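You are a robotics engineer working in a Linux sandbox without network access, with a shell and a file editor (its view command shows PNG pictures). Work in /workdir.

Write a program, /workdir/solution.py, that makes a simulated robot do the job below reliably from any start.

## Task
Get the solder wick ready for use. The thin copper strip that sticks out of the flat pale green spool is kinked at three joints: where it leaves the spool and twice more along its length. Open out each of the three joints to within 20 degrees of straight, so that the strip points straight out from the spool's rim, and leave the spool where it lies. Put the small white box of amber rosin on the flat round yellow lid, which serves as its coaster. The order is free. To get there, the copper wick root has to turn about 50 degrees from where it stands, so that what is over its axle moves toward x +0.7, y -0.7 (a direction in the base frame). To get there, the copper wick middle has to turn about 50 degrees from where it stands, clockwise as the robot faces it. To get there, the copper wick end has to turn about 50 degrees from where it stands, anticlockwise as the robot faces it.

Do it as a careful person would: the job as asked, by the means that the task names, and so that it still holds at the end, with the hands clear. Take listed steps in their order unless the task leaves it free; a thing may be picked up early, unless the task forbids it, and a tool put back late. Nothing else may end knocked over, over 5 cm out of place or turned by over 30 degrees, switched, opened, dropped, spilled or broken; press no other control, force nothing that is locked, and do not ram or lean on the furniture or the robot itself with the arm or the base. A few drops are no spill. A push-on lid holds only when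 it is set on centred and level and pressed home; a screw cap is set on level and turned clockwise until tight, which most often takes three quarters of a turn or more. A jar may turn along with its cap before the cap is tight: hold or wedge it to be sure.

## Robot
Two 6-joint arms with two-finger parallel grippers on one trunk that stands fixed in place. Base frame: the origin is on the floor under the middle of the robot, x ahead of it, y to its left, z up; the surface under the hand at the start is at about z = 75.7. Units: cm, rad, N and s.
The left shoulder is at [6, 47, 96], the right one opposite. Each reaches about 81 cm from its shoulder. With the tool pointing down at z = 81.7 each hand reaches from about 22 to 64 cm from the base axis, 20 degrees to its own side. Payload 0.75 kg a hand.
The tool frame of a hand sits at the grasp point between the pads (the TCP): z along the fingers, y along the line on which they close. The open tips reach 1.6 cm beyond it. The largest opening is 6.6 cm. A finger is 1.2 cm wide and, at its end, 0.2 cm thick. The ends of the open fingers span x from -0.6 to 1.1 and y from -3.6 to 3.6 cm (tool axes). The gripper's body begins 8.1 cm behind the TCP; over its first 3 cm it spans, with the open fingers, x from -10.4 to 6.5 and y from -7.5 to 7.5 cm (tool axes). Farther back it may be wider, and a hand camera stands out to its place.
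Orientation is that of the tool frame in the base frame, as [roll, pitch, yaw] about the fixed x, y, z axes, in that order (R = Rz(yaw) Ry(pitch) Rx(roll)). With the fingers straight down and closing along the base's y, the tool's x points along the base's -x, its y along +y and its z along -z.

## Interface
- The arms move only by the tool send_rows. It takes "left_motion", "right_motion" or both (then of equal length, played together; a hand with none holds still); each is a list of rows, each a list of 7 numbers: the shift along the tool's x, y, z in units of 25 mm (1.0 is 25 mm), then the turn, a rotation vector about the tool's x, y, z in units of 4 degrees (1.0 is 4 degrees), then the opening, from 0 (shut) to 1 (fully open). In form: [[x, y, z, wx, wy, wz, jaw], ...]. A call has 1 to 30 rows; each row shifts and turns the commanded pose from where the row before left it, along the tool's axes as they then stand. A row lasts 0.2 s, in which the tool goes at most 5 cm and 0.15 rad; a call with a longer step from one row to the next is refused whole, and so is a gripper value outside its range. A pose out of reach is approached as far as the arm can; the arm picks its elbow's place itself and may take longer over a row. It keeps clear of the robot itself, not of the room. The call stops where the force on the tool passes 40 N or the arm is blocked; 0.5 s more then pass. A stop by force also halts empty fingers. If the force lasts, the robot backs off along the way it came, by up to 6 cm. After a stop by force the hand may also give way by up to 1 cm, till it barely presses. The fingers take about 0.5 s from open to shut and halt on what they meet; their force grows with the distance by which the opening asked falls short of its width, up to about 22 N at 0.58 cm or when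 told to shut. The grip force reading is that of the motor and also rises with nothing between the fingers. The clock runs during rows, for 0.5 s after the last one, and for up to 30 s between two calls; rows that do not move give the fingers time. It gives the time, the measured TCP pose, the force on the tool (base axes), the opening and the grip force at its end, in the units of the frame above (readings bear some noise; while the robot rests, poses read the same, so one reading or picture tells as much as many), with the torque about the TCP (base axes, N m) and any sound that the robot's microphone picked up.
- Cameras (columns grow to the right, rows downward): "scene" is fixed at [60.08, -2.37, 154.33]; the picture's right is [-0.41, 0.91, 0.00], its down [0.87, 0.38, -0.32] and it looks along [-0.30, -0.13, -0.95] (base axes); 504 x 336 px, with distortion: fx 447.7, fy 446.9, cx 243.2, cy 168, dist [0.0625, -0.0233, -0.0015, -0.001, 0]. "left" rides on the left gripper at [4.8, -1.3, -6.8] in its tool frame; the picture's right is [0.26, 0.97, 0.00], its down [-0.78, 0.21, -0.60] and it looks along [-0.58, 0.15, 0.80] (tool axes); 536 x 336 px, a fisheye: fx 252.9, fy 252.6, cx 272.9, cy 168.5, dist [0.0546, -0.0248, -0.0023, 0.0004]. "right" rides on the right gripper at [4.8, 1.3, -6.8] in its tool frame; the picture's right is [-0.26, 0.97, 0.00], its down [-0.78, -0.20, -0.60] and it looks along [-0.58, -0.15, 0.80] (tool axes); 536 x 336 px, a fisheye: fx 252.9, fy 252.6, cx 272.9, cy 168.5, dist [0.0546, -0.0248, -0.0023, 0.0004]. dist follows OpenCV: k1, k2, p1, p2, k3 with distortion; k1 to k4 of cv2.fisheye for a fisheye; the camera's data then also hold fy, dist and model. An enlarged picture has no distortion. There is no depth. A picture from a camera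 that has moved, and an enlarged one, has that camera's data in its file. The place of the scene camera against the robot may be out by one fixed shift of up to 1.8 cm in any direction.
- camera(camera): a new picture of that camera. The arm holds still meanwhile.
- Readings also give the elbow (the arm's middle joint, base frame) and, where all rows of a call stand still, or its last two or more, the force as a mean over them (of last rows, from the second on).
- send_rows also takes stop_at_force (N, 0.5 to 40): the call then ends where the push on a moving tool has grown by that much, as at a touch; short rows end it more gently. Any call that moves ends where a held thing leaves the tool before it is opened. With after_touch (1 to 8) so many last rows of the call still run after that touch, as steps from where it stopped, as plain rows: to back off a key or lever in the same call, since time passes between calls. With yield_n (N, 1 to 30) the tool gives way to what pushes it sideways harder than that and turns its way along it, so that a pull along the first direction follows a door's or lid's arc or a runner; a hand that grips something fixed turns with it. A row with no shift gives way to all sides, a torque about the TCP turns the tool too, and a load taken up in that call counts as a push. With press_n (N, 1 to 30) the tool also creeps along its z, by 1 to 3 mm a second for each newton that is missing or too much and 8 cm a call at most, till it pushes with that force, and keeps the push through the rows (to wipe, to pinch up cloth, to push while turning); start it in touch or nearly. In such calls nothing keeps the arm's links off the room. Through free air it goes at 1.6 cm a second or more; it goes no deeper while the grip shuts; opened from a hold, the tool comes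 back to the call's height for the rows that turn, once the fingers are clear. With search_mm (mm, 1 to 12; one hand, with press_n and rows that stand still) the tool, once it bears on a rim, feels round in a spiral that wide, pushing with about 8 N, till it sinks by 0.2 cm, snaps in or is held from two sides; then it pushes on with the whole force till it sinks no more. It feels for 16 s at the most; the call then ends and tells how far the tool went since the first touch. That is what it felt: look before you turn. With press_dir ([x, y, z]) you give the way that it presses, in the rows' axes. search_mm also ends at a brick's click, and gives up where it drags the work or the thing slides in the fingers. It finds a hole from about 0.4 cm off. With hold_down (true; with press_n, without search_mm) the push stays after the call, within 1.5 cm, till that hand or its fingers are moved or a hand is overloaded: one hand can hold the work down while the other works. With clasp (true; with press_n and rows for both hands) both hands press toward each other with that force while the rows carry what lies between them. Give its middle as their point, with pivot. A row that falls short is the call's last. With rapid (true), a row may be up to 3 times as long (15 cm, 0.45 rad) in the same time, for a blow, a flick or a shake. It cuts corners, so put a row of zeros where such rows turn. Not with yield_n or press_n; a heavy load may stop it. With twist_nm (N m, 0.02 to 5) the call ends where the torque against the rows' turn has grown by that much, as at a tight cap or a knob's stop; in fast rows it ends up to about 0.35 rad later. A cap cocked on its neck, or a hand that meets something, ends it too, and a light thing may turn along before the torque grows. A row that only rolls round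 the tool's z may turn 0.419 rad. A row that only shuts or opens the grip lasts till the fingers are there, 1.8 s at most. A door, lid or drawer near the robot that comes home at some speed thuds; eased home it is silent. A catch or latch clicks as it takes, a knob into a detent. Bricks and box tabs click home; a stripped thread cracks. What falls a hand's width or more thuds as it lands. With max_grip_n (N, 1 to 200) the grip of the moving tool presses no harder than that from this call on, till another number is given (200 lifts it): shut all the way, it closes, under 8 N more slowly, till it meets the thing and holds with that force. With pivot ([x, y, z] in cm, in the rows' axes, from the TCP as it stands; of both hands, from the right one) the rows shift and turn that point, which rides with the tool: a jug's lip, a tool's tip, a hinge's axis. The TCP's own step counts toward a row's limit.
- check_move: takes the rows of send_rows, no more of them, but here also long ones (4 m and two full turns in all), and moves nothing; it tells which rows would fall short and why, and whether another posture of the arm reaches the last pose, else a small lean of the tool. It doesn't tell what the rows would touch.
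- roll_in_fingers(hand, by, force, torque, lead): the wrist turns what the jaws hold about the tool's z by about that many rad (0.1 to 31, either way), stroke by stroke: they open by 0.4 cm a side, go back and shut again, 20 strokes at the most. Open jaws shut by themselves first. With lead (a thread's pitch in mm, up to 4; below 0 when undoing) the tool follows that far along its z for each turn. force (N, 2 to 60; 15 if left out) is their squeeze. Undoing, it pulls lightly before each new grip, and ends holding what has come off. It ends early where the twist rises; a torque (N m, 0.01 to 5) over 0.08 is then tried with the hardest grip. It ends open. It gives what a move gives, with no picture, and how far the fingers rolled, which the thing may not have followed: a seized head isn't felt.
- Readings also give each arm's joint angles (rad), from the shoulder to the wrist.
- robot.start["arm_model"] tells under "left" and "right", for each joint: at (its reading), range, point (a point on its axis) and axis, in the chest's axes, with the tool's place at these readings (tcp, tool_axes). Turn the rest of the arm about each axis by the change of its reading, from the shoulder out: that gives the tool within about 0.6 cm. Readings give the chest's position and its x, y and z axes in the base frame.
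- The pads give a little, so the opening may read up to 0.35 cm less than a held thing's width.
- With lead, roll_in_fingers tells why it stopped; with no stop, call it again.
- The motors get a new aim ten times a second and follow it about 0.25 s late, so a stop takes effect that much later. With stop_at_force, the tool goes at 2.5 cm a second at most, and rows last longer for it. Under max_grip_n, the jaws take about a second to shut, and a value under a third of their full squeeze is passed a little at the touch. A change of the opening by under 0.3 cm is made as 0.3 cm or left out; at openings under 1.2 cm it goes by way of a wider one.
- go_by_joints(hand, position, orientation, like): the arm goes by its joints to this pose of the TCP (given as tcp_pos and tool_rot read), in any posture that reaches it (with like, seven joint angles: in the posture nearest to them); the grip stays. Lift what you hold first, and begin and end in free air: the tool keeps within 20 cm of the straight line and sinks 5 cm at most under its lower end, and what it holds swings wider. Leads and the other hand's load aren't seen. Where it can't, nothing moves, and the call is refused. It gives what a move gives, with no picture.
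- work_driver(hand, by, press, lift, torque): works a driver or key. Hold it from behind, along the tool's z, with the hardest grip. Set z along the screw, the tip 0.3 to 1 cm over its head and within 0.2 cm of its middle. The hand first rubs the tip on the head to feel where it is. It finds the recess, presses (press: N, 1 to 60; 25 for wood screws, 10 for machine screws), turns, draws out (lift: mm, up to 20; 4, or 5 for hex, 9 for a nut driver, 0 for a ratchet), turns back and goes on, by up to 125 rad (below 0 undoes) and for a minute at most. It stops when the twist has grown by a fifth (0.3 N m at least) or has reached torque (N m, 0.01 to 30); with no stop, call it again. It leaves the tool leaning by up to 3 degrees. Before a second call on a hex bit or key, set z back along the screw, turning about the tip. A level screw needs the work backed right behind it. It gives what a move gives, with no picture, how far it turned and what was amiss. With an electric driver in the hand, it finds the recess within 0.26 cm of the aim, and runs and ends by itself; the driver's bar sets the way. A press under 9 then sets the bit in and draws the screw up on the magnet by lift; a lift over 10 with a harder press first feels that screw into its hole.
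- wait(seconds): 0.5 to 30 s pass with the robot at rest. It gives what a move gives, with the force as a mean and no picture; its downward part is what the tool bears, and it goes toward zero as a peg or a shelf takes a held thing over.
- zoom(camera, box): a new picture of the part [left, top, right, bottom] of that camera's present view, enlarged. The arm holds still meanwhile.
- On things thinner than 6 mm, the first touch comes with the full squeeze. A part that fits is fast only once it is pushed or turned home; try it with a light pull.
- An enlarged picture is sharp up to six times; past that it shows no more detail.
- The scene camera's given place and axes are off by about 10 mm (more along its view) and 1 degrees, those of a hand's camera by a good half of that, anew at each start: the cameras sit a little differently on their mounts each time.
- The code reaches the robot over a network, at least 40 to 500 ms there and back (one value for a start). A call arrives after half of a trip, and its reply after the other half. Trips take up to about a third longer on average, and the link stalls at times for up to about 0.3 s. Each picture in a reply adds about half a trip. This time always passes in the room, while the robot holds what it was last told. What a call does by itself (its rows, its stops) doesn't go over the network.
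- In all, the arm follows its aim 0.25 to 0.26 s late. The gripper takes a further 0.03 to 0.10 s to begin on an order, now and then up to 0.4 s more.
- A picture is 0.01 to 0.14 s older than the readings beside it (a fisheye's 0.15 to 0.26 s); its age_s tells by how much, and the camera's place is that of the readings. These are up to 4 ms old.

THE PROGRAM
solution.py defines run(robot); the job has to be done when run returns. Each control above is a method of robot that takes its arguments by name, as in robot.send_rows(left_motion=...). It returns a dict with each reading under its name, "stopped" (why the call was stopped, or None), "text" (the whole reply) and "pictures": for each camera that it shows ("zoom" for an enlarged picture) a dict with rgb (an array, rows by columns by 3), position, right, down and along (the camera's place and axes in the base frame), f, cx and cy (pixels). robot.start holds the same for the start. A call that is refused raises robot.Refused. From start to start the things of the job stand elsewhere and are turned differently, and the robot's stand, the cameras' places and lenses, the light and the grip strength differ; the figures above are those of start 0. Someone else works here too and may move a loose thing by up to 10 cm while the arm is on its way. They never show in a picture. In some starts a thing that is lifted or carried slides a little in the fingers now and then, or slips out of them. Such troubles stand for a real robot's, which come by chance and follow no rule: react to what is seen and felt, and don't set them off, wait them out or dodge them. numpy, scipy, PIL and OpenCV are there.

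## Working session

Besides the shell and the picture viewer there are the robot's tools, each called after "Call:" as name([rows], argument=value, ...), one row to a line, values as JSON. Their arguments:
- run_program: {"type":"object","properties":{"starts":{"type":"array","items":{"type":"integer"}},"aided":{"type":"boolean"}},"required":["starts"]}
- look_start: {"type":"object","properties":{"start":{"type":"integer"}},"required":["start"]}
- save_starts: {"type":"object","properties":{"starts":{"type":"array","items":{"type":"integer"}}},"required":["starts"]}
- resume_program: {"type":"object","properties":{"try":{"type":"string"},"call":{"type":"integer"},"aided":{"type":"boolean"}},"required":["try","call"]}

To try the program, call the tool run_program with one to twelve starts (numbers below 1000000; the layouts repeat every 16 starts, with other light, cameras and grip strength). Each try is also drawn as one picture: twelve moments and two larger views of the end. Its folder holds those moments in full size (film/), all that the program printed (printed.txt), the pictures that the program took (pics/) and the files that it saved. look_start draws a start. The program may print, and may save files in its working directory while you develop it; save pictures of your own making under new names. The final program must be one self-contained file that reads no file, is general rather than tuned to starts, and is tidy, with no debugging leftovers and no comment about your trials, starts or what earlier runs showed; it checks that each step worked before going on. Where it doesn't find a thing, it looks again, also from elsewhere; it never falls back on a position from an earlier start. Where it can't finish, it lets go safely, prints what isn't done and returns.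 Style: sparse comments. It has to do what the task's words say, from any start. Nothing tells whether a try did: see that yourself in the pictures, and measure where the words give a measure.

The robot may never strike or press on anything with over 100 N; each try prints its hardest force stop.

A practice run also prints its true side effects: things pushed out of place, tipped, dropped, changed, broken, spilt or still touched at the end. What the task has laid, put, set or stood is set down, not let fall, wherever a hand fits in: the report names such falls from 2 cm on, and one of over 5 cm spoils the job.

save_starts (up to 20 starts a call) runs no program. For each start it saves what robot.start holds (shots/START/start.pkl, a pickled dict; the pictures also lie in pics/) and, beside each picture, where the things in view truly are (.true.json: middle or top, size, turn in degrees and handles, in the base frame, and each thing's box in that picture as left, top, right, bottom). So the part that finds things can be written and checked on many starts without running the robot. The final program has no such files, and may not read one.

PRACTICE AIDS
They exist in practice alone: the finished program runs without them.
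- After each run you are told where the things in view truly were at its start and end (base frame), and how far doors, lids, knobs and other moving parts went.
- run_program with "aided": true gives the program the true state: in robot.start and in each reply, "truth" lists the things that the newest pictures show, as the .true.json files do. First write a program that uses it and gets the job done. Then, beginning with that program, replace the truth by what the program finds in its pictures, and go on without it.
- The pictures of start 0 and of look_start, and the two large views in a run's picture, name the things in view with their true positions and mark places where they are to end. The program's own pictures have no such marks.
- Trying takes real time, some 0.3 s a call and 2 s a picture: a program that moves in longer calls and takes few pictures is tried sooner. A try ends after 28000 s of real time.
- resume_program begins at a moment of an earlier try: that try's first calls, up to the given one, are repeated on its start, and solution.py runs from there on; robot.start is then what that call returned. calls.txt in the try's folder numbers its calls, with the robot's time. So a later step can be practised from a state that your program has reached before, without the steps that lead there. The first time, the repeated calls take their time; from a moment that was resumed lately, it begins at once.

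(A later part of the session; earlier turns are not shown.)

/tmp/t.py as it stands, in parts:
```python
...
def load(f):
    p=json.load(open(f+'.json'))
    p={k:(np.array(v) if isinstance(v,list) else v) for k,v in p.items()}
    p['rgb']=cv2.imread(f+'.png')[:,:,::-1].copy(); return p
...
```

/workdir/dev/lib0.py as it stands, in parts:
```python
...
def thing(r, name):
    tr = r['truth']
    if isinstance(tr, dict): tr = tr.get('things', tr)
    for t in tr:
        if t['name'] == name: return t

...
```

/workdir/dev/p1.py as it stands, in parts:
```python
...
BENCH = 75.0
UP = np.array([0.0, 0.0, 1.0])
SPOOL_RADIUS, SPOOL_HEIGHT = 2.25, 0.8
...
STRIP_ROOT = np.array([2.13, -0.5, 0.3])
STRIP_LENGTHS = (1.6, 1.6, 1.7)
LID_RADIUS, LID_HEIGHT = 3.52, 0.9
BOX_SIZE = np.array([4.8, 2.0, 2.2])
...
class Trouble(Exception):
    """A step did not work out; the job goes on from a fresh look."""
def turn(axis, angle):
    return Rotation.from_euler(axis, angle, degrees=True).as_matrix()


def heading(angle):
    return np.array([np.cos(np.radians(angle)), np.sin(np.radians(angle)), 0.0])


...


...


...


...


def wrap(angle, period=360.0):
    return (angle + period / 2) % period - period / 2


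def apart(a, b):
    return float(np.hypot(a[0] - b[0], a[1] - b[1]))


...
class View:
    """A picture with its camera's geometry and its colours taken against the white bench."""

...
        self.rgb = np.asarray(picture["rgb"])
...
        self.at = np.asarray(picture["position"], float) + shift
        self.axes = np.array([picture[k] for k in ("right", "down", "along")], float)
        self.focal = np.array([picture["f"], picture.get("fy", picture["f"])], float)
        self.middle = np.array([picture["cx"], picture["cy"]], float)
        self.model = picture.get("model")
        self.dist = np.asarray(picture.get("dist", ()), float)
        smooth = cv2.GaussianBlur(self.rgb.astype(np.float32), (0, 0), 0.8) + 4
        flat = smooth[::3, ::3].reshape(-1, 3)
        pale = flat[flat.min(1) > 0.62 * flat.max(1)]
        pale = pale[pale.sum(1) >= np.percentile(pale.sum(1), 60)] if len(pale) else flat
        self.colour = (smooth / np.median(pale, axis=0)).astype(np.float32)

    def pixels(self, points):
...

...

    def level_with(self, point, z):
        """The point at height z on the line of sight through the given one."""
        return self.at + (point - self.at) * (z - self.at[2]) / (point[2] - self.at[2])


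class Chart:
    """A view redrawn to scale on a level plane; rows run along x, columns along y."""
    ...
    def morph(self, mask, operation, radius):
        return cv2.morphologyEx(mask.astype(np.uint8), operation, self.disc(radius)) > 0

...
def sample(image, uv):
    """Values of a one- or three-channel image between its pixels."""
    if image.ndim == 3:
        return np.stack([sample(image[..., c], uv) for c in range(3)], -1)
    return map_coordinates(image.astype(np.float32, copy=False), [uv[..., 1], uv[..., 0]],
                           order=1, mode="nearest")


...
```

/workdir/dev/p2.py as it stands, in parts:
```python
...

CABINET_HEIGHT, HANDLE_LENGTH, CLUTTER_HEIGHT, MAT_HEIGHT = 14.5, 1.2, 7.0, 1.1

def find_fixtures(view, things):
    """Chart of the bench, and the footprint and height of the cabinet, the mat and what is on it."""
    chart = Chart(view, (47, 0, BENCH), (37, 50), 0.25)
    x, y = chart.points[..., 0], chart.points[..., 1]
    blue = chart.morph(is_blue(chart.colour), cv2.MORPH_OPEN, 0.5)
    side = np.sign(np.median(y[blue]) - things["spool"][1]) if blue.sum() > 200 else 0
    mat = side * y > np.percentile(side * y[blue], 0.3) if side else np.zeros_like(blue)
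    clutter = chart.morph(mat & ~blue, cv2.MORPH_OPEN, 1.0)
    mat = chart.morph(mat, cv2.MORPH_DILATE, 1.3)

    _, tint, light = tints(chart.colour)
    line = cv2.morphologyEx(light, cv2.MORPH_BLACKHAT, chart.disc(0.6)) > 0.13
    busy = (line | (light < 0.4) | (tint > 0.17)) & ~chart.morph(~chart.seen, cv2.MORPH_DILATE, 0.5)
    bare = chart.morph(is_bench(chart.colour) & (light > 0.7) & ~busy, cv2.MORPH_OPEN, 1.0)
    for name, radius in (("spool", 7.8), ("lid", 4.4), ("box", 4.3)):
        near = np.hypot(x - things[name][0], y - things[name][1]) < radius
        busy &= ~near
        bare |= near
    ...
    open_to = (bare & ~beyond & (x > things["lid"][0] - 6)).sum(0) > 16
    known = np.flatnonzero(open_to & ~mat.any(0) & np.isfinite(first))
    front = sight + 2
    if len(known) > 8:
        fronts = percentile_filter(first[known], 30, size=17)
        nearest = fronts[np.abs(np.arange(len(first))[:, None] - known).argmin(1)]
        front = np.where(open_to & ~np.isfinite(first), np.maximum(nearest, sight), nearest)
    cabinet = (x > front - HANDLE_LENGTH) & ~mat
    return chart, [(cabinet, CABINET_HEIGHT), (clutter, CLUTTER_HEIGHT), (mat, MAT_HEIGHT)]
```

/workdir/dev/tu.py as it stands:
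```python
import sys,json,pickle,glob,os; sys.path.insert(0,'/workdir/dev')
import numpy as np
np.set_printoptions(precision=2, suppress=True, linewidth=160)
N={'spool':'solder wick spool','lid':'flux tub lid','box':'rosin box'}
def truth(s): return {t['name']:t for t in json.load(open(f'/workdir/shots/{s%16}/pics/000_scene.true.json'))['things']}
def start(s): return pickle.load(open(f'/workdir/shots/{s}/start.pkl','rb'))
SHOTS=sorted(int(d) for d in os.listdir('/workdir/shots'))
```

```bash
cd /workdir; cat > dev/p4.py <<'EOF'


# ---------------------------------------------------------------- arms
# A pose is [x, y, z, yaw, lean, roll] of the point between the fingertips. With all angles zero
# the fingers point down; a lean takes the wrist and the camera back against the yaw's heading.

TIP, TIP_HALF_WIDTH, FULL_OPENING = 1.6, 0.48, 6.6
TRAVEL_HEIGHT = 10.0


def attitude(poses):
    poses = np.asarray(poses, float)
    angles = (poses[..., 3:] * (1, -1, 1)).reshape(-1, 3)
    axes = Rotation.from_euler("ZYX", angles, degrees=True).as_matrix() * (-1, 1, -1)
    return axes.reshape(poses.shape[:-1] + (3, 3))


def moved(poses, shift):
    poses = np.array(poses, float)
    poses[..., :3] += shift
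    return poses


def gripper_outline(opening):
    """Points on the gripper's hull, in tool axes from between the fingertips."""
    corners = [(0.5 + 0.29 * up, opening / 2 + 0.15 + 0.42 * up, -up) for up in (0, 1, 2.2, 4, 6.6)]
    corners += [(2.5, y, -up) for y in (3.8, 7.6) for up in (8.8, 12)] + [(3, 3, -18), (3, 3, -22)]
    corners += [(-x, y, z) for x, y, z in corners]
    corners += [(-10.8, 3, -10.4), (-11.6, 3, -13), (-7, 3, -10.4), (-7, 3, -15.8),
                (5.7, 2.8, -8.6), (6.8, 2.8, -8.8), (6.8, 2.8, -11)]
    return np.array(corners + [(x, -y, z) for x, y, z in corners], float)


class Hand:
    def __init__(self, robot, side):
        self.robot, self.side = robot, side
        start = robot.start
        model = start["arm_model"][side]
        joints = np.array(model["point"], float)
        self.shoulder = start["chest position"] + joints[1] @ np.array(start["chest axes"])
        self.upper_arm = np.linalg.norm(joints[3] - joints[1])
        self.forearm = np.linalg.norm(joints[5] - joints[3])
        self.length = np.linalg.norm(model["tcp"] - joints[5]) + TIP
        outward = np.sign(self.shoulder[1])
        self.rest = np.array([12, 20 * outward, 97, 0, 0, 0], float)
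        self.lookout = np.array([30, 8 * outward, 90], float)
        self.read(start)
        self.aim, self.opening = self.pose.copy(), FULL_OPENING
        self.mounted = View(start["pictures"][side]), self.pose[:3], self.axes
        self.camera_offset = None

    def read(self, reply):
        self.axes = Rotation.from_euler("xyz", reply[self.side + "_tool_rot"]).as_matrix()
        tips = reply[self.side + "_tcp_pos"] + TIP * self.axes[:, 2]
        angles = Rotation.from_matrix(self.axes * (-1, 1, -1)).as_euler("ZYX", degrees=True)
        self.pose = self.unwound(np.concatenate([tips, angles * (1, -1, 1)]))
        self.width = reply[self.side + "_grip_width"]

    def unwound(self, poses):
        """The same poses with the yaw counted the way that the wrist can turn to it."""
        poses = np.array(poses, float)
        span = poses[..., :3] - self.length * attitude(poses)[..., 2] - self.shoulder
        azimuth = bearing(span)
        poses[..., 3] = azimuth + wrap(poses[..., 3] - azimuth)
        return poses

    def posture(self, poses):
        """Elbow, wrist and a measure of how near the joints come to their limits."""
        axes = attitude(poses)
        wrist = poses[..., :3] - self.length * axes[..., 2]
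        out = unit(wrist - self.shoulder)
        span = np.linalg.norm(wrist - self.shoulder, axis=-1)
        spare = self.upper_arm + self.forearm - span
        along = np.minimum((self.upper_arm**2 + span**2 - self.forearm**2) / (2 * span),
                           self.upper_arm - 0.01)[..., None]
        elbow = (self.shoulder + along * out
                 + np.sqrt(self.upper_arm**2 - along**2) * unit(UP - out * out[..., 2:]))
        forearm = unit(wrist - elbow)
        bend = angle_between(forearm, axes[..., 2])
        twist = angle_between(unit(np.cross(forearm, axes[..., 2])), axes[..., 1])
        strain = (0.5 * excess(3.6, spare)**2 + (excess(twist, 120) / 30)**2
                  + (excess(25, bend) / 5)**2 + (excess(bend, 110) / 5)**2)
        return elbow, wrist, strain + 100 * ((spare < 1) | (twist > 166))

    def gate(self, poses):
        """Where the hand passes between travel and its work at that pose."""
        poses = np.asarray(poses, float)
        inward = unit((self.shoulder - poses[..., :3]) * (1, 1, 0))
        return moved(poses, 2 * inward + (BENCH + TRAVEL_HEIGHT - poses[..., 2:3]) * UP)

    def move(self, *poses, opening=None, pace=3.0, rest=0):
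        """Goes through the poses, by so many cm a row, and then stands still for some rows."""
        self.opening = self.opening if opening is None else opening
        path = [self.aim]
        for pose in poses:
            change = pose - path[-1]
            count = max(np.linalg.norm(change[:3]), 0.55 * np.linalg.norm(change[3:])) / pace
            path += list(np.linspace(path[-1], pose, int(count) + 2)[1:])
        path = np.array(path + path[-1:] * rest)
        axes = attitude(path)
        shifts = np.einsum("nij,ni->nj", axes[:-1], np.diff(path[:, :3] - TIP * axes[..., 2], axis=0))
        turns = Rotation.from_matrix(axes[:-1].transpose(0, 2, 1) @ axes[1:]).as_rotvec(degrees=True)
        jaw = np.full(len(turns), self.opening / FULL_OPENING)
        rows = np.column_stack([shifts / 2.5, turns / 4, jaw]).tolist()
        for first in range(0, len(rows), 30):
            reply = self.robot.send_rows(**{self.side + "_motion": rows[first:first + 30]})
            self.read(reply)
            if reply["stopped"]:
                self.aim = self.pose.copy()
                raise Trouble(f"the {self.side} hand was stopped: {reply['stopped']}")
            self.aim = path[min(first + 30, len(rows))]

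    def go(self, pose, **how):
        """Moves so that the fingertips, which trail their aim, get to the pose."""
        self.move(moved(pose, self.aim[:3] - self.pose[:3]), **how)

    def lower(self, pose, step=0.7, rest=0):
        """Goes down to the pose in short steps, each of which makes up for the last one's lag."""
        count = int(np.linalg.norm(pose[:3] - self.pose[:3]) / step) + 1
        for left, point in enumerate(np.linspace(self.pose[:3], pose[:3], count + 1)[1:], 1 - count):
            self.go(np.concatenate([point, pose[3:]]), pace=1.5, rest=0 if left else rest)

    def touch_down(self, pose, beyond):
        """Goes on down to the pose and that far beyond it, unless something bears the hand first."""
        start, lag = self.pose[:3], self.pose[2] - self.aim[2]
        drop = max(start[2] - pose[2], 0.1)
        for depth in np.linspace(0, drop + beyond, int((drop + beyond) / 0.3) + 2)[1:]:
            point = start + (pose[:3] - start) * min(depth / drop, 1) + self.aim[:3] - self.pose[:3]
            self.move(np.array([*point[:2], start[2] - depth - lag, *pose[3:]]))
            if self.pose[2] - self.aim[2] > lag + 0.55:
                return True
        return False

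    def rise(self, height, **how):
        """Goes straight up by about that much; the aim has to lead by the joints' friction."""
        self.move(np.concatenate([self.aim[:2], [self.pose[2] + height + 1.5], self.aim[3:]]), **how)

    def park(self):
        if self.pose[2] < BENCH + TRAVEL_HEIGHT - 2:
            self.move(moved(self.aim, 3 * UP), moved(self.gate(self.aim), 1.5 * UP), pace=2)
        if np.linalg.norm(self.aim - self.rest) > 0.1:
            self.move(self.rest, pace=3.5)

    def face(self, point):
        """Turns the camera from the lookout so that it sees the point between the open fingers."""
        way = point - self.lookout
        lean = np.degrees(np.arctan2(np.hypot(*way[:2]), -way[2])) - 30
        pose = self.unwound([*self.lookout, bearing(way), lean, 0])
        self.move(pose, opening=FULL_OPENING, rest=2)

    def look(self, centre, radius, shift=0.0):
        """An enlarged picture of what lies within the radius of that point."""
        first, tips, axes = self.mounted
        box = first.frame(tips + axes @ self.axes.T @ (centre - self.pose[:3]), radius)
        picture = self.robot.zoom(camera=self.side, box=box)["pictures"]["zoom"]
        offset = np.zeros(3) if self.camera_offset is None else self.camera_offset
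        return View(picture, self.axes @ offset, pivot=self.pose[:3])

    def find_own_tips(self, backdrop):
        """Measures where the camera truly sits, from the dark fingertips against the bench."""
        xs, ys = np.arange(-3, 3, 0.02), np.arange(-6, 6, 0.02)
        plane = np.stack(np.broadcast_arrays(xs[:, None], ys, 0.0), -1)
        brightest, found = 0.0, np.full(3, np.inf)
        for aside in ((-3, 0, 0), (-1, 4, 0), (-2, -4, 0), (3, 1, 0), (-5, 7, 0), (-5, -7, 0)):
            self.face(backdrop + aside)
            view = self.look(self.pose[:3], 5.8)
            colour = sample(view.colour, view.pixels(self.pose[:3] + plane @ self.axes.T))
            brightest = np.maximum(brightest, colour.max(-1))
            camera = (view.at - self.pose[:3]) @ self.axes
            before, found = found, camera_offset(brightest, xs, ys, camera, self.width)
            if np.linalg.norm(found - before) < 0.08:
                self.camera_offset = found
                return
        raise Trouble(f"the {self.side} camera does not show the fingertips clearly")


def camera_offset(light, xs, ys, camera, opening):
    """How far the camera is off its given place, from a picture redrawn in the fingertips' plane."""
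    dark = cv2.morphologyEx((light < 0.55).astype(np.uint8), cv2.MORPH_OPEN, np.ones((3, 3)))
    _, labels = cv2.connectedComponents(dark)
    fronts, insides = [], []
    for side in (-1, 1):
        roots = labels[:20, side * ys > 3.5]
        if not roots.any():
            return np.full(3, np.nan)
        rows, columns = np.nonzero(labels == np.bincount(roots[roots > 0]).argmax())
        fronts.append(xs[rows.max()])
        insides.append(side * np.min(side * ys[columns[xs[rows] > fronts[-1] - 1.2]]))
    scale = (insides[1] - insides[0]) / opening
    if not 0.75 < scale < 1.3 or abs(fronts[1] - fronts[0]) > 0.3:
        return np.full(3, np.nan)
    seen = np.array([np.mean(fronts) - TIP_HALF_WIDTH * scale, np.mean(insides), 0])
    return -camera - (seen - camera) / scale
EOF
python3 - <<'EOF'
import re
p='/workdir/dev/p1.py'; s=open(p).read()
s=s.replace('''def bearing(vector):
    return np.degrees(np.arctan2(vector[1], vector[0]))
''','''def bearing(vectors):
    return np.degrees(np.arctan2(vectors[..., 1], vectors[..., 0]))


def unit(vectors):
    return vectors / (np.linalg.norm(vectors, axis=-1, keepdims=True) + 1e-9)


def angle_between(a, b):
    return np.degrees(np.arccos(np.clip(np.sum(a * b, -1), -1, 1)))


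def excess(value, limit):
    return np.maximum(value - limit, 0)
''')
s=s.replace('''    def __init__(self, picture, shift=0.0):
        self.rgb = np.asarray(picture["rgb"])
''','''    def __init__(self, picture, shift=0.0, pivot=None):
        self.rgb = np.asarray(picture["rgb"])
        self.pivot = pivot
''')
s=s.replace('''    def level_with(self''','''    def frame(self, centre, radius):
        """The part of the picture to enlarge, to see what lies within the radius of that point."""
        size = np.array(self.rgb.shape[1::-1])
        half = self.focal[0] * np.arctan(radius / np.linalg.norm(centre - self.at))
        half = np.minimum(half, size / 2)
        middle = np.clip(self.pixels(centre), half, size - half)
        return [int(v) for v in (*(middle - half), *(middle + half))]

    def level_with(self''')
open(p,'w').write(s)
EOF
cat > dev/t3.py <<'EOF'
from tu import *
exec(''.join(open(f'/workdir/dev/p{i}.py').read() for i in (1,4)))
for s in (0,3,7,12,14,15):
    L=pickle.load(open(f'/workdir/runs/006_start{s}/log.pkl','rb'))
    class R: start=start(s)
    for h in ('left','right'):
        H=Hand(R,h); first,tips,axes=H.mounted
        v=View(L[h+'_open']['pictures']['zoom'])
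        cam=(first.at-tips)@axes; camax=first.axes@axes
        # the zoom's axes differ; use the commanded attitude
        A=np.diag([-1.,1,-1]); tp=v.at-A@cam
        xs, ys = np.arange(-3, 3, 0.02), np.arange(-6, 6, 0.02)
        plane = np.stack(np.broadcast_arrays(xs[:, None], ys, 0.0), -1)
        c=sample(v.colour,v.pixels(tp+plane@A.T)).max(-1)
        e,w,st=H.posture(H.pose)
        print(s,h,camera_offset(c,xs,ys,cam,6.61),cam,'elbow err',e-R.start[h+'_elbow'],st, H.pose)
EOF
cd dev; python3 t3.py
```

```text
0 left [-0.99  0.07  0.62] [ 4.72 -1.29 -8.41] elbow err [0.01 0.02 0.02] 0.0 [34.91  5.72 95.34 -0.21 -0.52  0.61]
0 right [nan nan nan] [ 4.74  1.31 -8.44] elbow err [-0.04 -0.01 -0.03] 0.0 [ 36.41 -32.23  98.95  -0.02  -0.4   -0.09]
3 left [nan nan nan] [ 4.71 -1.26 -8.44] elbow err [-0.   -0.02 -0.01] 0.0 [ 32.33  14.51 102.55  -0.09  -0.4    0.61]
3 right [nan nan nan] [ 4.79  1.35 -8.45] elbow err [-0.07  0.01 -0.02] 0.0 [ 38.19 -16.9   92.92  -0.03  -0.52  -0.44]
7 left [-0.    0.28 -0.22] [ 4.72 -1.22 -8.43] elbow err [ 0.01  0.   -0.11] 1.5884028702204913 [41.49  4.81 93.69 -0.09 -0.69  0.72]
7 right [nan nan nan] [ 4.78  1.35 -8.44] elbow err [0.03 0.01 0.01] 0.0 [ 45.08 -30.51  98.18   0.21  -0.63  -0.21]
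12 left [-0.18 -0.01  0.42] [ 4.76 -1.31 -8.43] elbow err [-0.02 -0.06  0.04] 2.741381676428299 [41.65  3.73 92.85  0.03 -0.52  0.78]
12 right [nan nan nan] [ 4.64  1.23 -8.45] elbow err [-0.03  0.   -0.02] 0.0 [ 36.59 -29.37 102.57   0.02  -0.63  -0.21]
14 left [0.11 0.24 0.75] [ 4.72 -1.19 -8.43] elbow err [0.01 0.   0.03] 0.0 [37.43 18.6  94.33 -0.02 -0.52  0.49]
14 right [nan nan nan] [ 4.81  1.3  -8.42] elbow err [ 0.03 -0.06  0.07] 0.0 [ 37.95 -17.49  96.95   0.09  -0.4   -0.38]
15 left [-0.77 -0.13  1.4 ] [ 4.81 -1.23 -8.44] elbow err [-0.03 -0.07  0.04] 0.0 [40.92 27.39 94.25 -0.03 -0.69  0.32]
15 right [-0.89  0.16  0.21] [ 4.78  1.19 -8.41] elbow err [ 0.02 -0.01 -0.02] 0.0 [28.49 -5.1  92.89  0.09 -0.4  -0.78]
```

```bash
cd /workdir; python3 - <<'EOF'
p='/workdir/dev/p4.py'; s=open(p).read()
a=s.index('    def lower(self'); b=s.index('    def touch_down')
s=s[:a]+'''    def glide(self, pose, step=0.7, rest=0):
        """Goes to the pose in short steps, each of which makes up for the last one's lag."""
        start = np.concatenate([self.pose[:3], self.aim[3:]])
        count = int(extent(pose - start) / step) + 1
        for k, point in enumerate(np.linspace(start, pose, count + 1)[1:], 1):
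            self.go(point, pace=1.3, rest=rest if k == count else 0)

'''+s[b:]
s=s.replace('''            change = pose - path[-1]
            count = max(np.linalg.norm(change[:3]), 0.55 * np.linalg.norm(change[3:])) / pace
            path += list(np.linspace(path[-1], pose, int(count) + 2)[1:])
''','''            path += list(np.linspace(path[-1], pose, int(extent(pose - path[-1]) / pace) + 2)[1:])
''')
s=s.replace('''def gripper_outline''','''def extent(change):
    """Size of a change of pose in cm, a turn counted by how far it swings the wrist."""
    return np.linalg.norm(change[:3]) + 0.35 * np.abs(change[3:]).sum()


def gripper_outline''')
s=s.replace("self.move(self.rest, pace=3.5)","self.move(self.rest)")
s=s.replace("opening=None, pace=3.0, rest=0","opening=None, pace=2.8, rest=0")
open(p,'w').write(s)
EOF
cat > dev/p3.py <<'EOF'


# ---------------------------------------------------------------- things

class Thing:
    """Where a thing stands: the middle of its underside, its heading and the strip's kinks."""

    def __init__(self, at, yaw=0.0, kinks=(0.0, 0.0, 0.0)):
        self.at, self.yaw, self.kinks = np.array(at, float), yaw, np.array(kinks, float)

    def place(self, points):
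        return self.at + np.asarray(points, float) @ turn("z", self.yaw).T


def strip_joints(kinks):
    """The strip's three joints and its end, in the spool's axes."""
    slopes = np.radians(np.cumsum(kinks, -1))
    steps = np.stack([np.cos(slopes), 0 * slopes, np.sin(slopes)], -1) * STRIP_LENGTHS[:, None]
    return STRIP_ROOT + np.concatenate([0 * steps[..., :1, :], np.cumsum(steps, -2)], -2)


def along_strip(kinks, lengths):
    joints, marks = strip_joints(kinks), np.cumsum([0, *STRIP_LENGTHS])
    return np.stack([np.interp(lengths, marks, joints[:, k]) for k in range(3)], -1)
EOF
sed -i 's/^STRIP_LENGTHS = (1.6, 1.6, 1.7)/STRIP_LENGTHS = np.array([1.6, 1.6, 1.7])/' dev/p1.py
cat > dev/p5.py <<'EOF'


# ---------------------------------------------------------------- plans

PRESS_MARKS = (2.4, 4.25)
GRIP_HEIGHT, GRIP_DEPTH = 1.35, 0.7
CARRY_HEIGHT = 2.2
RELAY_COST, HOPELESS = 5.0, 60.0


class Room:
    """Distance maps and heights of all that stands on the bench."""

    def __init__(self, chart, fixtures, things):
        self.chart, self.things, self.solids = chart, things, {}
        for name, (mask, height, doubt) in fixtures.items():
            if mask.any() and not mask.all():
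                outside, inside = (cv2.distanceTransform(m.astype(np.uint8), cv2.DIST_L2, 5)
                                   for m in (~mask, mask))
                self.solids[name] = ((outside - inside) * chart.cell, height, doubt)
        spool, box = things["spool"], things["box"]
        strip = Thing(spool.place(STRIP_ROOT + (STRIP_LENGTHS.sum() / 2, 0, 0)), spool.yaw)
        self.add("spool", spool, (0, 0), SPOOL_RADIUS, SPOOL_HEIGHT)
        self.add("strip", strip, (STRIP_LENGTHS.sum() / 2, 0), 0.1, strip_joints(spool.kinks)[:, 2].max())
        self.add("lid", things["lid"], (0, 0), LID_RADIUS, LID_HEIGHT)
        self.add("box", box, BOX_SIZE[:2] / 2, 0, box.at[2] - BENCH + BOX_SIZE[2])

    def add(self, name, thing, half, radius, height):
        out = np.abs(((self.chart.points - thing.at) @ turn("z", thing.yaw))[..., :2]) - half
        field = np.linalg.norm(np.maximum(out, 0), axis=-1) + np.minimum(out.max(-1), 0) - radius
        self.solids[name] = (field.astype(np.float32), height, 0.0)

    def gap(self, name, points):
        field, height, doubt = self.solids[name]
        beside, over = self.chart.read(field, points), points[..., 2] - BENCH - height
        return np.where((beside > 0) & (over > 0), np.hypot(beside, over), np.maximum(beside, over)) - doubt

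    def cost(self, hand, poses, outline, touching=()):
        """How badly each pose strains the arm or crowds what stands about."""
        elbow, wrist, cost = hand.posture(poses)
        points = poses[..., None, :3] + outline @ np.swapaxes(attitude(poses), -1, -2)
        margin = 0.5 + 0.13 * np.linalg.norm(outline, axis=-1)
        high = outline[:, 2] < -3
        cost = cost + 4 * excess(margin[high], points[..., high, 2] - BENCH).max(-1)**2
        for name in self.solids.keys() - {"stand", *touching}:
            cost = cost + excess(margin, self.gap(name, points)).max(-1)**2
        if "stand" in self.solids:
            arm = np.stack([elbow, (elbow + wrist) / 2, wrist], -2)
            cost = cost + 0.03 * excess(6, self.gap("stand", arm)).max(-1)**2
        return cost


def grid(*axes):
    return np.array(list(itertools.product(*axes)), float)


def posed(hand, points, angles):
    return hand.unwound(np.concatenate(np.broadcast_arrays(points, angles), -1))


def plan_press(room, hands):
    """Cost, hand and angles for pressing on the strip with the edge of the shut tips across it."""
    spool = room.things["spool"]
    spots = spool.place(along_strip((0, 0, 0), PRESS_MARKS))
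    choices = grid((-90, 90), (-24, -12, 0, 12, 24), range(-10, 26, 5), range(-30, 31, 6))
    side, askew, lean, roll = choices.T
    angles = np.column_stack([spool.yaw + side + askew, lean, roll])
    options = []
    for hand in hands:
        poses = posed(hand, spots[:, None], angles)
        cost = room.cost(hand, np.concatenate([poses, hand.gate(poses)]), gripper_outline(0), ["strip"])
        cost = cost.max(0) + (askew / 25)**2 + (lean / 13)**2 + (roll / 25)**2
        options.append((cost.min(), hand, poses[0, cost.argmin(), 3:] - (spool.yaw, 0, 0)))
    return min(options, key=lambda option: option[0])


class Grip:
    """A way to hold the box: the hand's turn against it and its lean."""

    def __init__(self, hand, across, lean):
        self.hand, self.across, self.lean = hand, across, lean
        self.width = BOX_SIZE[1] if across % 180 == 0 else BOX_SIZE[0]
        self.opening = min(self.width + 3.2, FULL_OPENING)
        self.cost = (self.width > BOX_SIZE[1]) + (lean / (40 if lean > 0 else 20))**2

    def pose(self, at, yaw):
        """The hand's pose where the box stands there with that heading."""
        angles = np.stack(np.broadcast_arrays(yaw + self.across, self.lean, 0.0), -1)
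        pose = posed(self.hand, at + GRIP_HEIGHT * UP, angles)
        return moved(pose, GRIP_DEPTH * attitude(pose)[..., 2])

    def loaded_outline(self):
        pose = self.pose(np.zeros(3), 0.0)
        corners = grid((-0.5, 0, 0.5), (-0.5, 0.5), (0,)) * BOX_SIZE
        return np.vstack([gripper_outline(self.width), (corners - pose[:3]) @ attitude(pose)])

    def cost_at(self, room, at, yaw, touching):
        pose = self.pose(at, yaw)
        poses = np.stack([pose, moved(pose, 3 * UP), self.hand.gate(pose)])
        return room.cost(self.hand, poses, gripper_outline(self.opening), touching).max(0)

    def route(self, room, start, at, tried=4):
        """Cost and poses of the best way to carry the box from the hand's pose to that spot."""
        yaws = np.arange(0.0, 360, 7.5)
        ends = self.pose(at, yaws)
        costs = self.cost_at(room, at, yaws, ["box", "lid"]) + ((ends[:, 3] - start[3]) / 120)**2
        level = self.pose((BENCH + CARRY_HEIGHT) * UP, 0.0)[2]
        options = []
        for k in np.argsort(costs)[:tried]:
            for back, higher in ((0, 0), (4, 0), (8, 0), (0, 2), (6, 2)):
                way = np.array([start, moved((start + ends[k]) / 2, (-back, 0, 0)), ends[k]])
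                way[:, 2] = level + higher
                poses = np.linspace(way[:2], way[1:], 5)
                cost = room.cost(self.hand, poses, self.loaded_outline(), ["box"]).max()
                options.append((costs[k] + 0.5 * cost + 0.05 * back + 0.5 * higher, way))
        return min(options, key=lambda option: option[0])


def relay_spot(room, hands):
    """A free place among the things that both arms reach with ease."""
    corners = np.array([thing.at for thing in room.things.values()])
    low, high = corners.min(0) - (3, 1, 0), corners.max(0) + (0, 1, 0)
    spots = grid(np.arange(low[0], high[0]), np.arange(low[1], high[1]), [BENCH])
    free = np.min([room.gap(name, spots) for name in room.solids], axis=0)
    far = np.max([np.linalg.norm(spots - hand.shoulder, axis=1) for hand in hands], axis=0)
    return spots[np.argmin(far + 3 * excess(5.5, free)**2)]


def plan_box(room, hands):
    """Cost, grip and target of the box's next move: the lid, or a spot within the other arm's reach."""
    box, lid = room.things["box"], room.things["lid"]
    grips = [Grip(*choice) for choice in itertools.product(hands, (0, 90, 180, 270), range(-15, 46, 3))]
    picks = [grip.cost + grip.cost_at(room, box.at, box.yaw, ["box"]) for grip in grips]
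    targets = [(0, lid.at + LID_HEIGHT * UP)]
    relay = relay_spot(room, hands)
    if apart(relay, box.at) > 5:
        targets.append((RELAY_COST, relay))
    best = (HOPELESS, None, None)
    for extra, target in targets:
        for k in np.argsort(picks):
            if picks[k] + extra >= best[0]:
                break
            grip = grips[k]
            cost = picks[k] + extra + grip.route(room, grip.pose(box.at, box.yaw), target, 1)[0]
            if cost < best[0]:
                best = (cost, grip, target)
    return best
EOF
python3 - <<'EOF'
p='/workdir/dev/p2.py'; s=open(p).read()
s=s.replace('''    return chart, [(cabinet, CABINET_HEIGHT), (clutter, CLUTTER_HEIGHT), (mat, MAT_HEIGHT)]''','''    return chart, {"cabinet": (cabinet, CABINET_HEIGHT, 1.5), "clutter": (clutter, CLUTTER_HEIGHT, 0.0),
                   "mat": (mat, MAT_HEIGHT, 0.0), "stand": (stand, STAND_HEIGHT, 0.0)}''')
s=s.replace('''    mat = chart.morph(mat, cv2.MORPH_DILATE, 1.3)
''','''    stand = chart.morph(mat, cv2.MORPH_ERODE, 12) & (x > 20)
    mat = chart.morph(mat, cv2.MORPH_DILATE, 1.3)
''')
s=s.replace('''CABINET_HEIGHT, HANDLE_LENGTH, CLUTTER_HEIGHT, MAT_HEIGHT = 14.5, 1.2, 7.0, 1.1''','''CABINET_HEIGHT, HANDLE_LENGTH = 14.5, 1.2
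MAT_HEIGHT, CLUTTER_HEIGHT, STAND_HEIGHT = 1.1, 7.0, 50.0''')
open(p,'w').write(s)
EOF
cat > dev/t4.py <<'EOF'
from tu import *
import time
exec(''.join(open(f'/workdir/dev/p{i}.py').read() for i in (1,2,3,4,5)))
CAB={0:(26.3,10),1:(22.8,5.6),2:(26.3,10.1),3:(21.4,5.6),4:(30.6,5.6),5:(23.3,5.6),6:(26.3,9.8),7:(23.2,5.6),8:(26.3,9.6),9:(23.3,5.6),10:(26.3,9),11:(26.3,9.2),12:(23.4,5.6),13:(23.3,5.6),14:(30.1,5.6),15:(22,5.6)}
def true_room(s):
    T=truth(s); B=lambda n:[*T[N[n]]['centre'][:2],75]
    th={'spool':Thing(B('spool'),-45,(50,-50,50)),'lid':Thing(B('lid')),'box':Thing(B('box'),T[N['box']]['yaw'])}
    ch=Chart(View(start(s)['pictures']['scene']),(47,0,75),(37,50),0.25); x,y=ch.points[...,0],ch.points[...,1]
    sp=th['spool'].at; hx,hy=sp[0]+CAB[s%16][0]-7,sp[1]+CAB[s%16][1]
    fx={'cabinet':((x>hx)&(y>hy-10.1)&(y<hy+17),14.5,1.5),'mat':(y<sp[1]-19,1.1,0),'clutter':(y<sp[1]-23,7,0),'stand':((y<sp[1]-32)&(x>20),50,0)}
    return Room(ch,fx,th),ch,fx,th
if __name__=='__main__':
  for s in range(16):
    class R: start=start(s)
    hands=[Hand(R,h) for h in ('left','right')]
    room,ch,fx,th=true_room(s); t=time.time()
    c,h,a=plan_press(room,hands); print(s,'press %.1f'%c,h.side,a+[-45,0,0],end=' | ')
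    th['spool'].kinks=np.array([-8,6,2]); room=Room(ch,fx,th)
    for k in range(2):
        c,g,tg=plan_box(room,hands); b=th['box']; p=g.pose(b.at,b.yaw); rc,way=g.route(room,p,tg)
        print('box %.1f'%c,g.hand.side,'w',g.width,'lean',g.lean,'yaw %.0f->%.0f'%(p[3],way[2,3]),'to',tg,'via',way[1,:3],'%.1fs'%(time.time()-t))
        if tg[2]>75.5: break
        th['box']=Thing(tg,way[2,3]-g.across); room=Room(ch,fx,th); print('    ',end='')
EOF
cd dev; python3 t4.py
```

```text
0 press 0.0 right [45.  0.  0.] | box 4.6 right w 2.0 lean 33 yaw 27->15 to [54.  -0.6 75.9] via [56.95 -9.11 77.96] 0.2s
1 press 0.3 right [57.  0. -6.] | box 1.3 right w 2.0 lean 36 yaw 11->23 to [55.5  0.  75.9] via [56.04 -3.13 77.98] 0.2s
2 press 0.9 left [ 45.   0. -24.] | box 4.4 left w 4.8 lean 39 yaw -53->-53 to [59.  14.4 75.9] via [59.77  9.75 78.01] 0.2s
3 press 1.0 right [57. 10. -6.] | box 2.0 left w 4.8 lean 33 yaw -57->-0 to [54.1  5.  75.9] via [47.79 -0.56 77.96] 0.5s
4 press 0.0 right [45.  0.  0.] | box 0.8 right w 2.0 lean 33 yaw -48->0 to [53.3 -5.  75.9] via [ 50.52 -10.79  77.96] 0.4s
5 press 0.3 right [57.  0. -6.] | box 1.6 right w 2.0 lean 36 yaw 74->45 to [56.  -5.  75.9] via [ 57.05 -12.21  77.98] 0.3s
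6 press 0.0 right [45.  0.  0.] | box 1.7 left w 2.0 lean 42 yaw -59->-0 to [54.   4.2 75.9] via [52.15 -2.65 78.03] 0.4s
7 press 0.3 right [57.  0. -6.] | box 2.8 right w 4.8 lean 36 yaw -57->0 to [50.9  0.  75.9] via [ 48.37 -11.12  77.98] 0.4s
8 press 0.0 right [45.  0.  0.] | box 6.9 right w 4.8 lean 42 yaw 20->23 to [54.  -1.1 75.9] via [55.84 -5.13 78.03] 0.2s
9 press 0.5 left [-135.    0.   18.] | box 1.8 left w 4.8 lean 33 yaw -16->0 to [51.  10.  75.9] via [50.72  5.95 77.96] 0.2s
10 press 0.1 right [45.  5.  0.] | box 3.4 right w 2.0 lean 45 yaw -34->45 to [59.   3.4 75.9] via [54.78 -8.26 78.06] 0.5s
11 press 0.0 right [45.  0.  0.] | box 1.9 right w 2.0 lean 39 yaw 109->45 to [54.   3.5 75.9] via [49.83 -2.74 78.01] 0.3s
12 press 0.3 right [57.  0. -6.] | box 1.2 right w 2.0 lean 33 yaw -67->-0 to [51.1 -5.  75.9] via [ 47.07 -11.48  77.96] 0.5s
13 press 0.7 right [45. 10. -6.] | box 4.2 right w 2.0 lean 42 yaw 9->45 to [56.   5.  75.9] via [56.9  -4.45 78.03] 0.3s
14 press 0.5 left [-135.    0.   18.] | box 0.7 left w 2.0 lean 33 yaw 21->0 to [57.8 10.  75.9] via [53.37  7.07 77.96] 0.3s
15 press 0.1 left [-135.    0.    6.] | box 2.3 left w 2.0 lean 45 yaw 24->22 to [49.7 15.  75.9] via [51.6  11.6  78.06] 0.2s
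```

```bash
cd /workdir; python3 - <<'EOF'
p='/workdir/dev/p5.py'; s=open(p).read()
s=s.replace('''        self.cost = (self.width > BOX_SIZE[1]) + (lean / (40 if lean > 0 else 20))**2
''','''        self.cost = ((self.width > BOX_SIZE[1]) + (lean / (40 if lean > 0 else 20))**2
                     + (excess(lean, 33) / 7)**2)
''')
open(p,'w').write(s)
EOF
sed -i 's/CABINET_HEIGHT, 1.5)/CABINET_HEIGHT, 1.0)/' dev/p2.py; sed -i 's/14.5,1.5)/14.5,1.0)/' dev/t4.py
cat > dev/d1.py <<'EOF'


# dev: truth-driven job that records pictures
import pickle
np.set_printoptions(precision=2, suppress=True, linewidth=160)
NAMES = {'spool': 'solder wick spool', 'lid': 'flux tub lid', 'box': 'rosin box'}
CABS = {(42,-11,54,-1):(26.3,10),(47,-6,56,0):(22.8,5.6),(47,4,59,14):(26.3,10.1),(47,-1,54,5):(21.4,5.6),(37,-11,53,-5):(30.6,5.6),(47,-11,56,-5):(23.3,5.6),(42,-6,54,4):(26.3,9.8),(42,-6,51,0):(23.2,5.6),(42,4,51,10):(23.3,5.6),(47,-6,59,3):(26.3,9),(42,-11,51,-5):(23.4,5.6),(47,-1,56,5):(23.3,5.6),(42,4,58,10):(30.1,5.6),(42,9,50,15):(22,5.6)}


class Spy:
    def __init__(self, robot):
        self.r, self.start, self.Refused, self.T, self.log = robot, robot.start, robot.Refused, {}, []
        self.note(robot.start)
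    def note(self, r):
        tr = r.get('truth') or []
        if isinstance(tr, dict): tr = tr.get('things', tr)
        for t in tr: self.T[t['name']] = t
        return r
    def __getattr__(self, n):
        f = getattr(self.r, n)
        return lambda **k: self.note(f(**k))
    def zoom(self, **k):
        r = self.note(self.r.zoom(**k)); self.last = r['pictures']['zoom']; return r
    def camera(self, **k):
        r = self.note(self.r.camera(**k)); self.last = r['pictures'][k['camera']]; return r
    def thing(self, name):
        t = self.T[NAMES[name]]
        at = [*t['centre'][:2], t['foot_top_z'][0]]
        if name == 'spool':
            return Thing(at, t['yaw'] + 45, [self.T['copper wick ' + n]['now'] for n in ('root', 'middle', 'end')])
        return Thing(at, t['yaw'])
    def keep(self, kind, name, hand=None, **k):
        d = dict(kind=kind, name=name, pic=self.last, truth={n: dict(self.T[n]) for n in self.T if n in NAMES.values() or 'copper' in n}, **k)
        if hand: d.update(side=hand.side, pose=hand.pose.copy(), axes=hand.axes.copy(), offset=hand.camera_offset, width=hand.width)
        self.log.append(d)


def run(robot):
    robot = Spy(robot)
    try:
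        job(robot)
    finally:
        pickle.dump(robot.log, open('log.pkl', 'wb'))


def job(robot):
    hands = [Hand(robot, s) for s in ('left', 'right')]
    t0 = {n: robot.thing(n) for n in NAMES}
    key = min(CABS, key=lambda k: np.abs(np.array(k) - [*t0['spool'].at[:2], *t0['lid'].at[:2]]).sum())
    def survey():
        for h in hands: h.park()
        view = View(robot.camera(camera='scene')['pictures']['scene']); robot.keep('scene', None)
        th = {n: robot.thing(n) for n in NAMES}
        for n, rad in (('spool', 8), ('box', 5), ('lid', 5.5)):
            robot.zoom(camera='scene', box=view.frame(th[n].at, rad)); robot.keep('scenezoom', n)
        ch = Chart(view, (47, 0, 75), (37, 50), 0.25); x, y = ch.points[..., 0], ch.points[..., 1]
        sp = t0['spool'].at; hx, hy = sp[0] + CABS[key][0] - 7, sp[1] + CABS[key][1]
        fx = {'cabinet': ((x > hx) & (y > hy - 10.1) & (y < hy + 17), 14.5, 1.0), 'mat': (y < sp[1] - 19, 1.1, 0), 'clutter': (y < sp[1] - 23, 7, 0), 'stand': ((y < sp[1] - 32) & (x > 20), 50, 0)}
        return Room(ch, fx, th)
    def calibrate(hand, room):
        if hand.camera_offset is None:
            look = hand.look
            def spy(*a):
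                v = look(*a); robot.keep('tips', None, hand); return v
            hand.look = spy
            try: hand.find_own_tips(room.things['spool'].at)
            except Trouble as e: print(e); hand.camera_offset = np.zeros(3)
            del hand.look
            print('offset', hand.side, hand.camera_offset)
    def sight(hand, name, tag):
        t = robot.thing(name)
        c, rad = {'spool': (t.place((2.3, -0.3, 0.5)), 6.3), 'box': (t.at + UP, 4.6), 'lid': (t.at, 5.5)}[name]
        hand.look(c, rad); robot.keep(tag, name, hand)
        return robot.thing(name)
    room = survey()
    c, hand, ang = plan_press(room, hands); print('press', round(c, 1), hand.side, ang)
    calibrate(hand, room)
    sp = room.things['spool']
    def over(sp, mark, kinks, up):
        return posed(hand, sp.place(along_strip(kinks, mark)) + up * UP, ang + (sp.yaw, 0, 0))
    hand.move(hand.gate(over(sp, 2.4, sp.kinks, 0)), opening=0, rest=1)
    sp = sight(hand, 'spool', 'gate')
    for mark in PRESS_MARKS:
        hand.glide(over(sp, mark, sp.kinks, 2.6), step=2.5, rest=1); sp = sight(hand, 'spool', 'hover')
        hand.glide(over(sp, mark, sp.kinks, 0.9), rest=1); sp = sight(hand, 'spool', 'near')
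        hand.glide(over(sp, mark, sp.kinks, 0.3))
        end = over(sp, mark, (0, 0, 0), 0); end[2] = BENCH
        hit = hand.touch_down(end, 0.6); z = hand.pose[2]
        hand.rise(4.5, rest=1); sp = sight(hand, 'spool', 'after')
        print('pressed', hit, round(z, 2), sp.at, sp.yaw, sp.kinks)
    for leg in range(3):
        room = survey(); box, lid = room.things['box'], room.things['lid']
        if apart(box.at, lid.at) < 1.5: break
        c, g, tg = plan_box(room, hands); hand = g.hand
        print('box', round(c, 1), hand.side, g.across, g.lean, tg)
        calibrate(hand, room)
        hand.move(hand.gate(g.pose(box.at, box.yaw)), opening=g.opening, rest=1); box = sight(hand, 'box', 'gate')
        hand.glide(moved(g.pose(box.at, box.yaw), 4 * UP), step=2.5, rest=1); box = sight(hand, 'box', 'hover')
        hand.glide(moved(g.pose(box.at, box.yaw), 2.2 * UP), rest=1); box = sight(hand, 'box', 'near')
        pick = g.pose(box.at, box.yaw)
        hand.glide(pick, rest=1); sight(hand, 'box', 'at'); print('at', hand.pose - pick)
        hand.move(opening=0, rest=4); b = sight(hand, 'box', 'shut'); print('width', hand.width, b.at - box.at, b.yaw - box.yaw)
        c, way = g.route(room, pick, tg)
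        hand.rise(way[0, 2] - hand.pose[2], pace=1, rest=1); b = sight(hand, 'box', 'lifted'); print('lifted', hand.width, hand.pose - way[0], b.at)
        hand.glide(way[1], step=4, rest=1); sight(hand, 'lid', 'half'); print('half', hand.width, hand.pose - way[1], robot.thing('box').at)
        hand.glide(way[2], step=4, rest=1); l = sight(hand, 'lid', 'over'); print('over', hand.width, hand.pose - way[2], robot.thing('box').at)
        if tg[2] > 75.5: tg = l.at + LID_HEIGHT * UP
        end = g.pose(tg, way[2, 3] - g.across)
        hand.glide(moved(end, 0.5 * UP), rest=1); sight(hand, 'lid', 'low')
        hit = hand.touch_down(end, 0.8); print('set', hit, hand.pose - end)
        hand.move(opening=g.opening, rest=3)
        hand.rise(4, pace=1.5, rest=1); b = sight(hand, 'box', 'left'); print('left', b.at - tg, robot.T['rosin box']['tilt'])
EOF
cat > dev/mk.sh <<'EOF'
#!/bin/bash
cd /workdir/dev; cat "$@" > /workdir/solution.py; python3 -m py_compile /workdir/solution.py && wc -l /workdir/solution.py
EOF
chmod +x dev/mk.sh; dev/mk.sh p1.py p2.py p3.py p4.py p5.py d1.py; cd dev; python3 t4.py | cut -c1-100
```

```text
753 /workdir/solution.py
0 press 0.0 right [45.  0.  0.] | box 2.8 right w 2.0 lean 30 yaw 27->52 to [54.  -0.6 75.9] via [52
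1 press 0.3 right [57.  0. -6.] | box 1.4 right w 2.0 lean 36 yaw 11->23 to [55.5  0.  75.9] via [56
2 press 0.9 left [ 45.   0. -24.] | box 3.4 left w 4.8 lean 36 yaw -53->-53 to [59.  14.4 75.9] via 
3 press 1.0 right [ 45.  10. -12.] | box 1.8 left w 4.8 lean 30 yaw -57->-0 to [54.1  5.  75.9] via 
4 press 0.0 right [45.  0.  0.] | box 0.7 right w 2.0 lean 30 yaw -48->-0 to [53.3 -5.  75.9] via [ 
5 press 0.2 right [45.  5. -6.] | box 1.4 right w 2.0 lean 33 yaw 74->38 to [56.  -5.  75.9] via [ 5
6 press 0.0 right [45.  0.  0.] | box 2.3 right w 2.0 lean 36 yaw 121->45 to [54.   4.2 75.9] via [5
7 press 0.2 right [ 45.   0. -12.] | box 2.2 right w 4.8 lean 33 yaw -57->8 to [50.9  0.  75.9] via 
8 press 0.0 right [45.  0.  0.] | box 6.1 right w 4.8 lean 39 yaw 20->23 to [54.  -1.1 75.9] via [55
9 press 0.5 left [-135.    0.   18.] | box 1.7 left w 4.8 lean 30 yaw -16->-0 to [51.  10.  75.9] vi
10 press 0.1 right [45.  5.  0.] | box 5.4 right w 2.0 lean 18 yaw -34->7 to [44.  1. 75.] via [47.1
    box 1.0 left w 2.0 lean 33 yaw 7->-37 to [59.   3.4 75.9] via [51.84  2.11 77.96] 0.9s
11 press 0.0 right [45.  0.  0.] | box 2.0 right w 2.0 lean 36 yaw 109->53 to [54.   3.5 75.9] via [
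12 press 0.2 right [ 45.   0. -12.] | box 1.1 right w 2.0 lean 33 yaw -67->-15 to [51.1 -5.  75.9] v
13 press 0.7 right [45. 10. -6.] | box 5.8 right w 2.0 lean 42 yaw 9->45 to [56.   5.  75.9] via [56
14 press 0.5 left [-135.    0.   18.] | box 0.6 left w 2.0 lean 30 yaw 21->-0 to [57.8 10.  75.9] vi
15 press 0.1 left [-135.    0.    6.] | box 3.9 left w 2.0 lean 42 yaw 24->23 to [49.7 15.  75.9] vi
```

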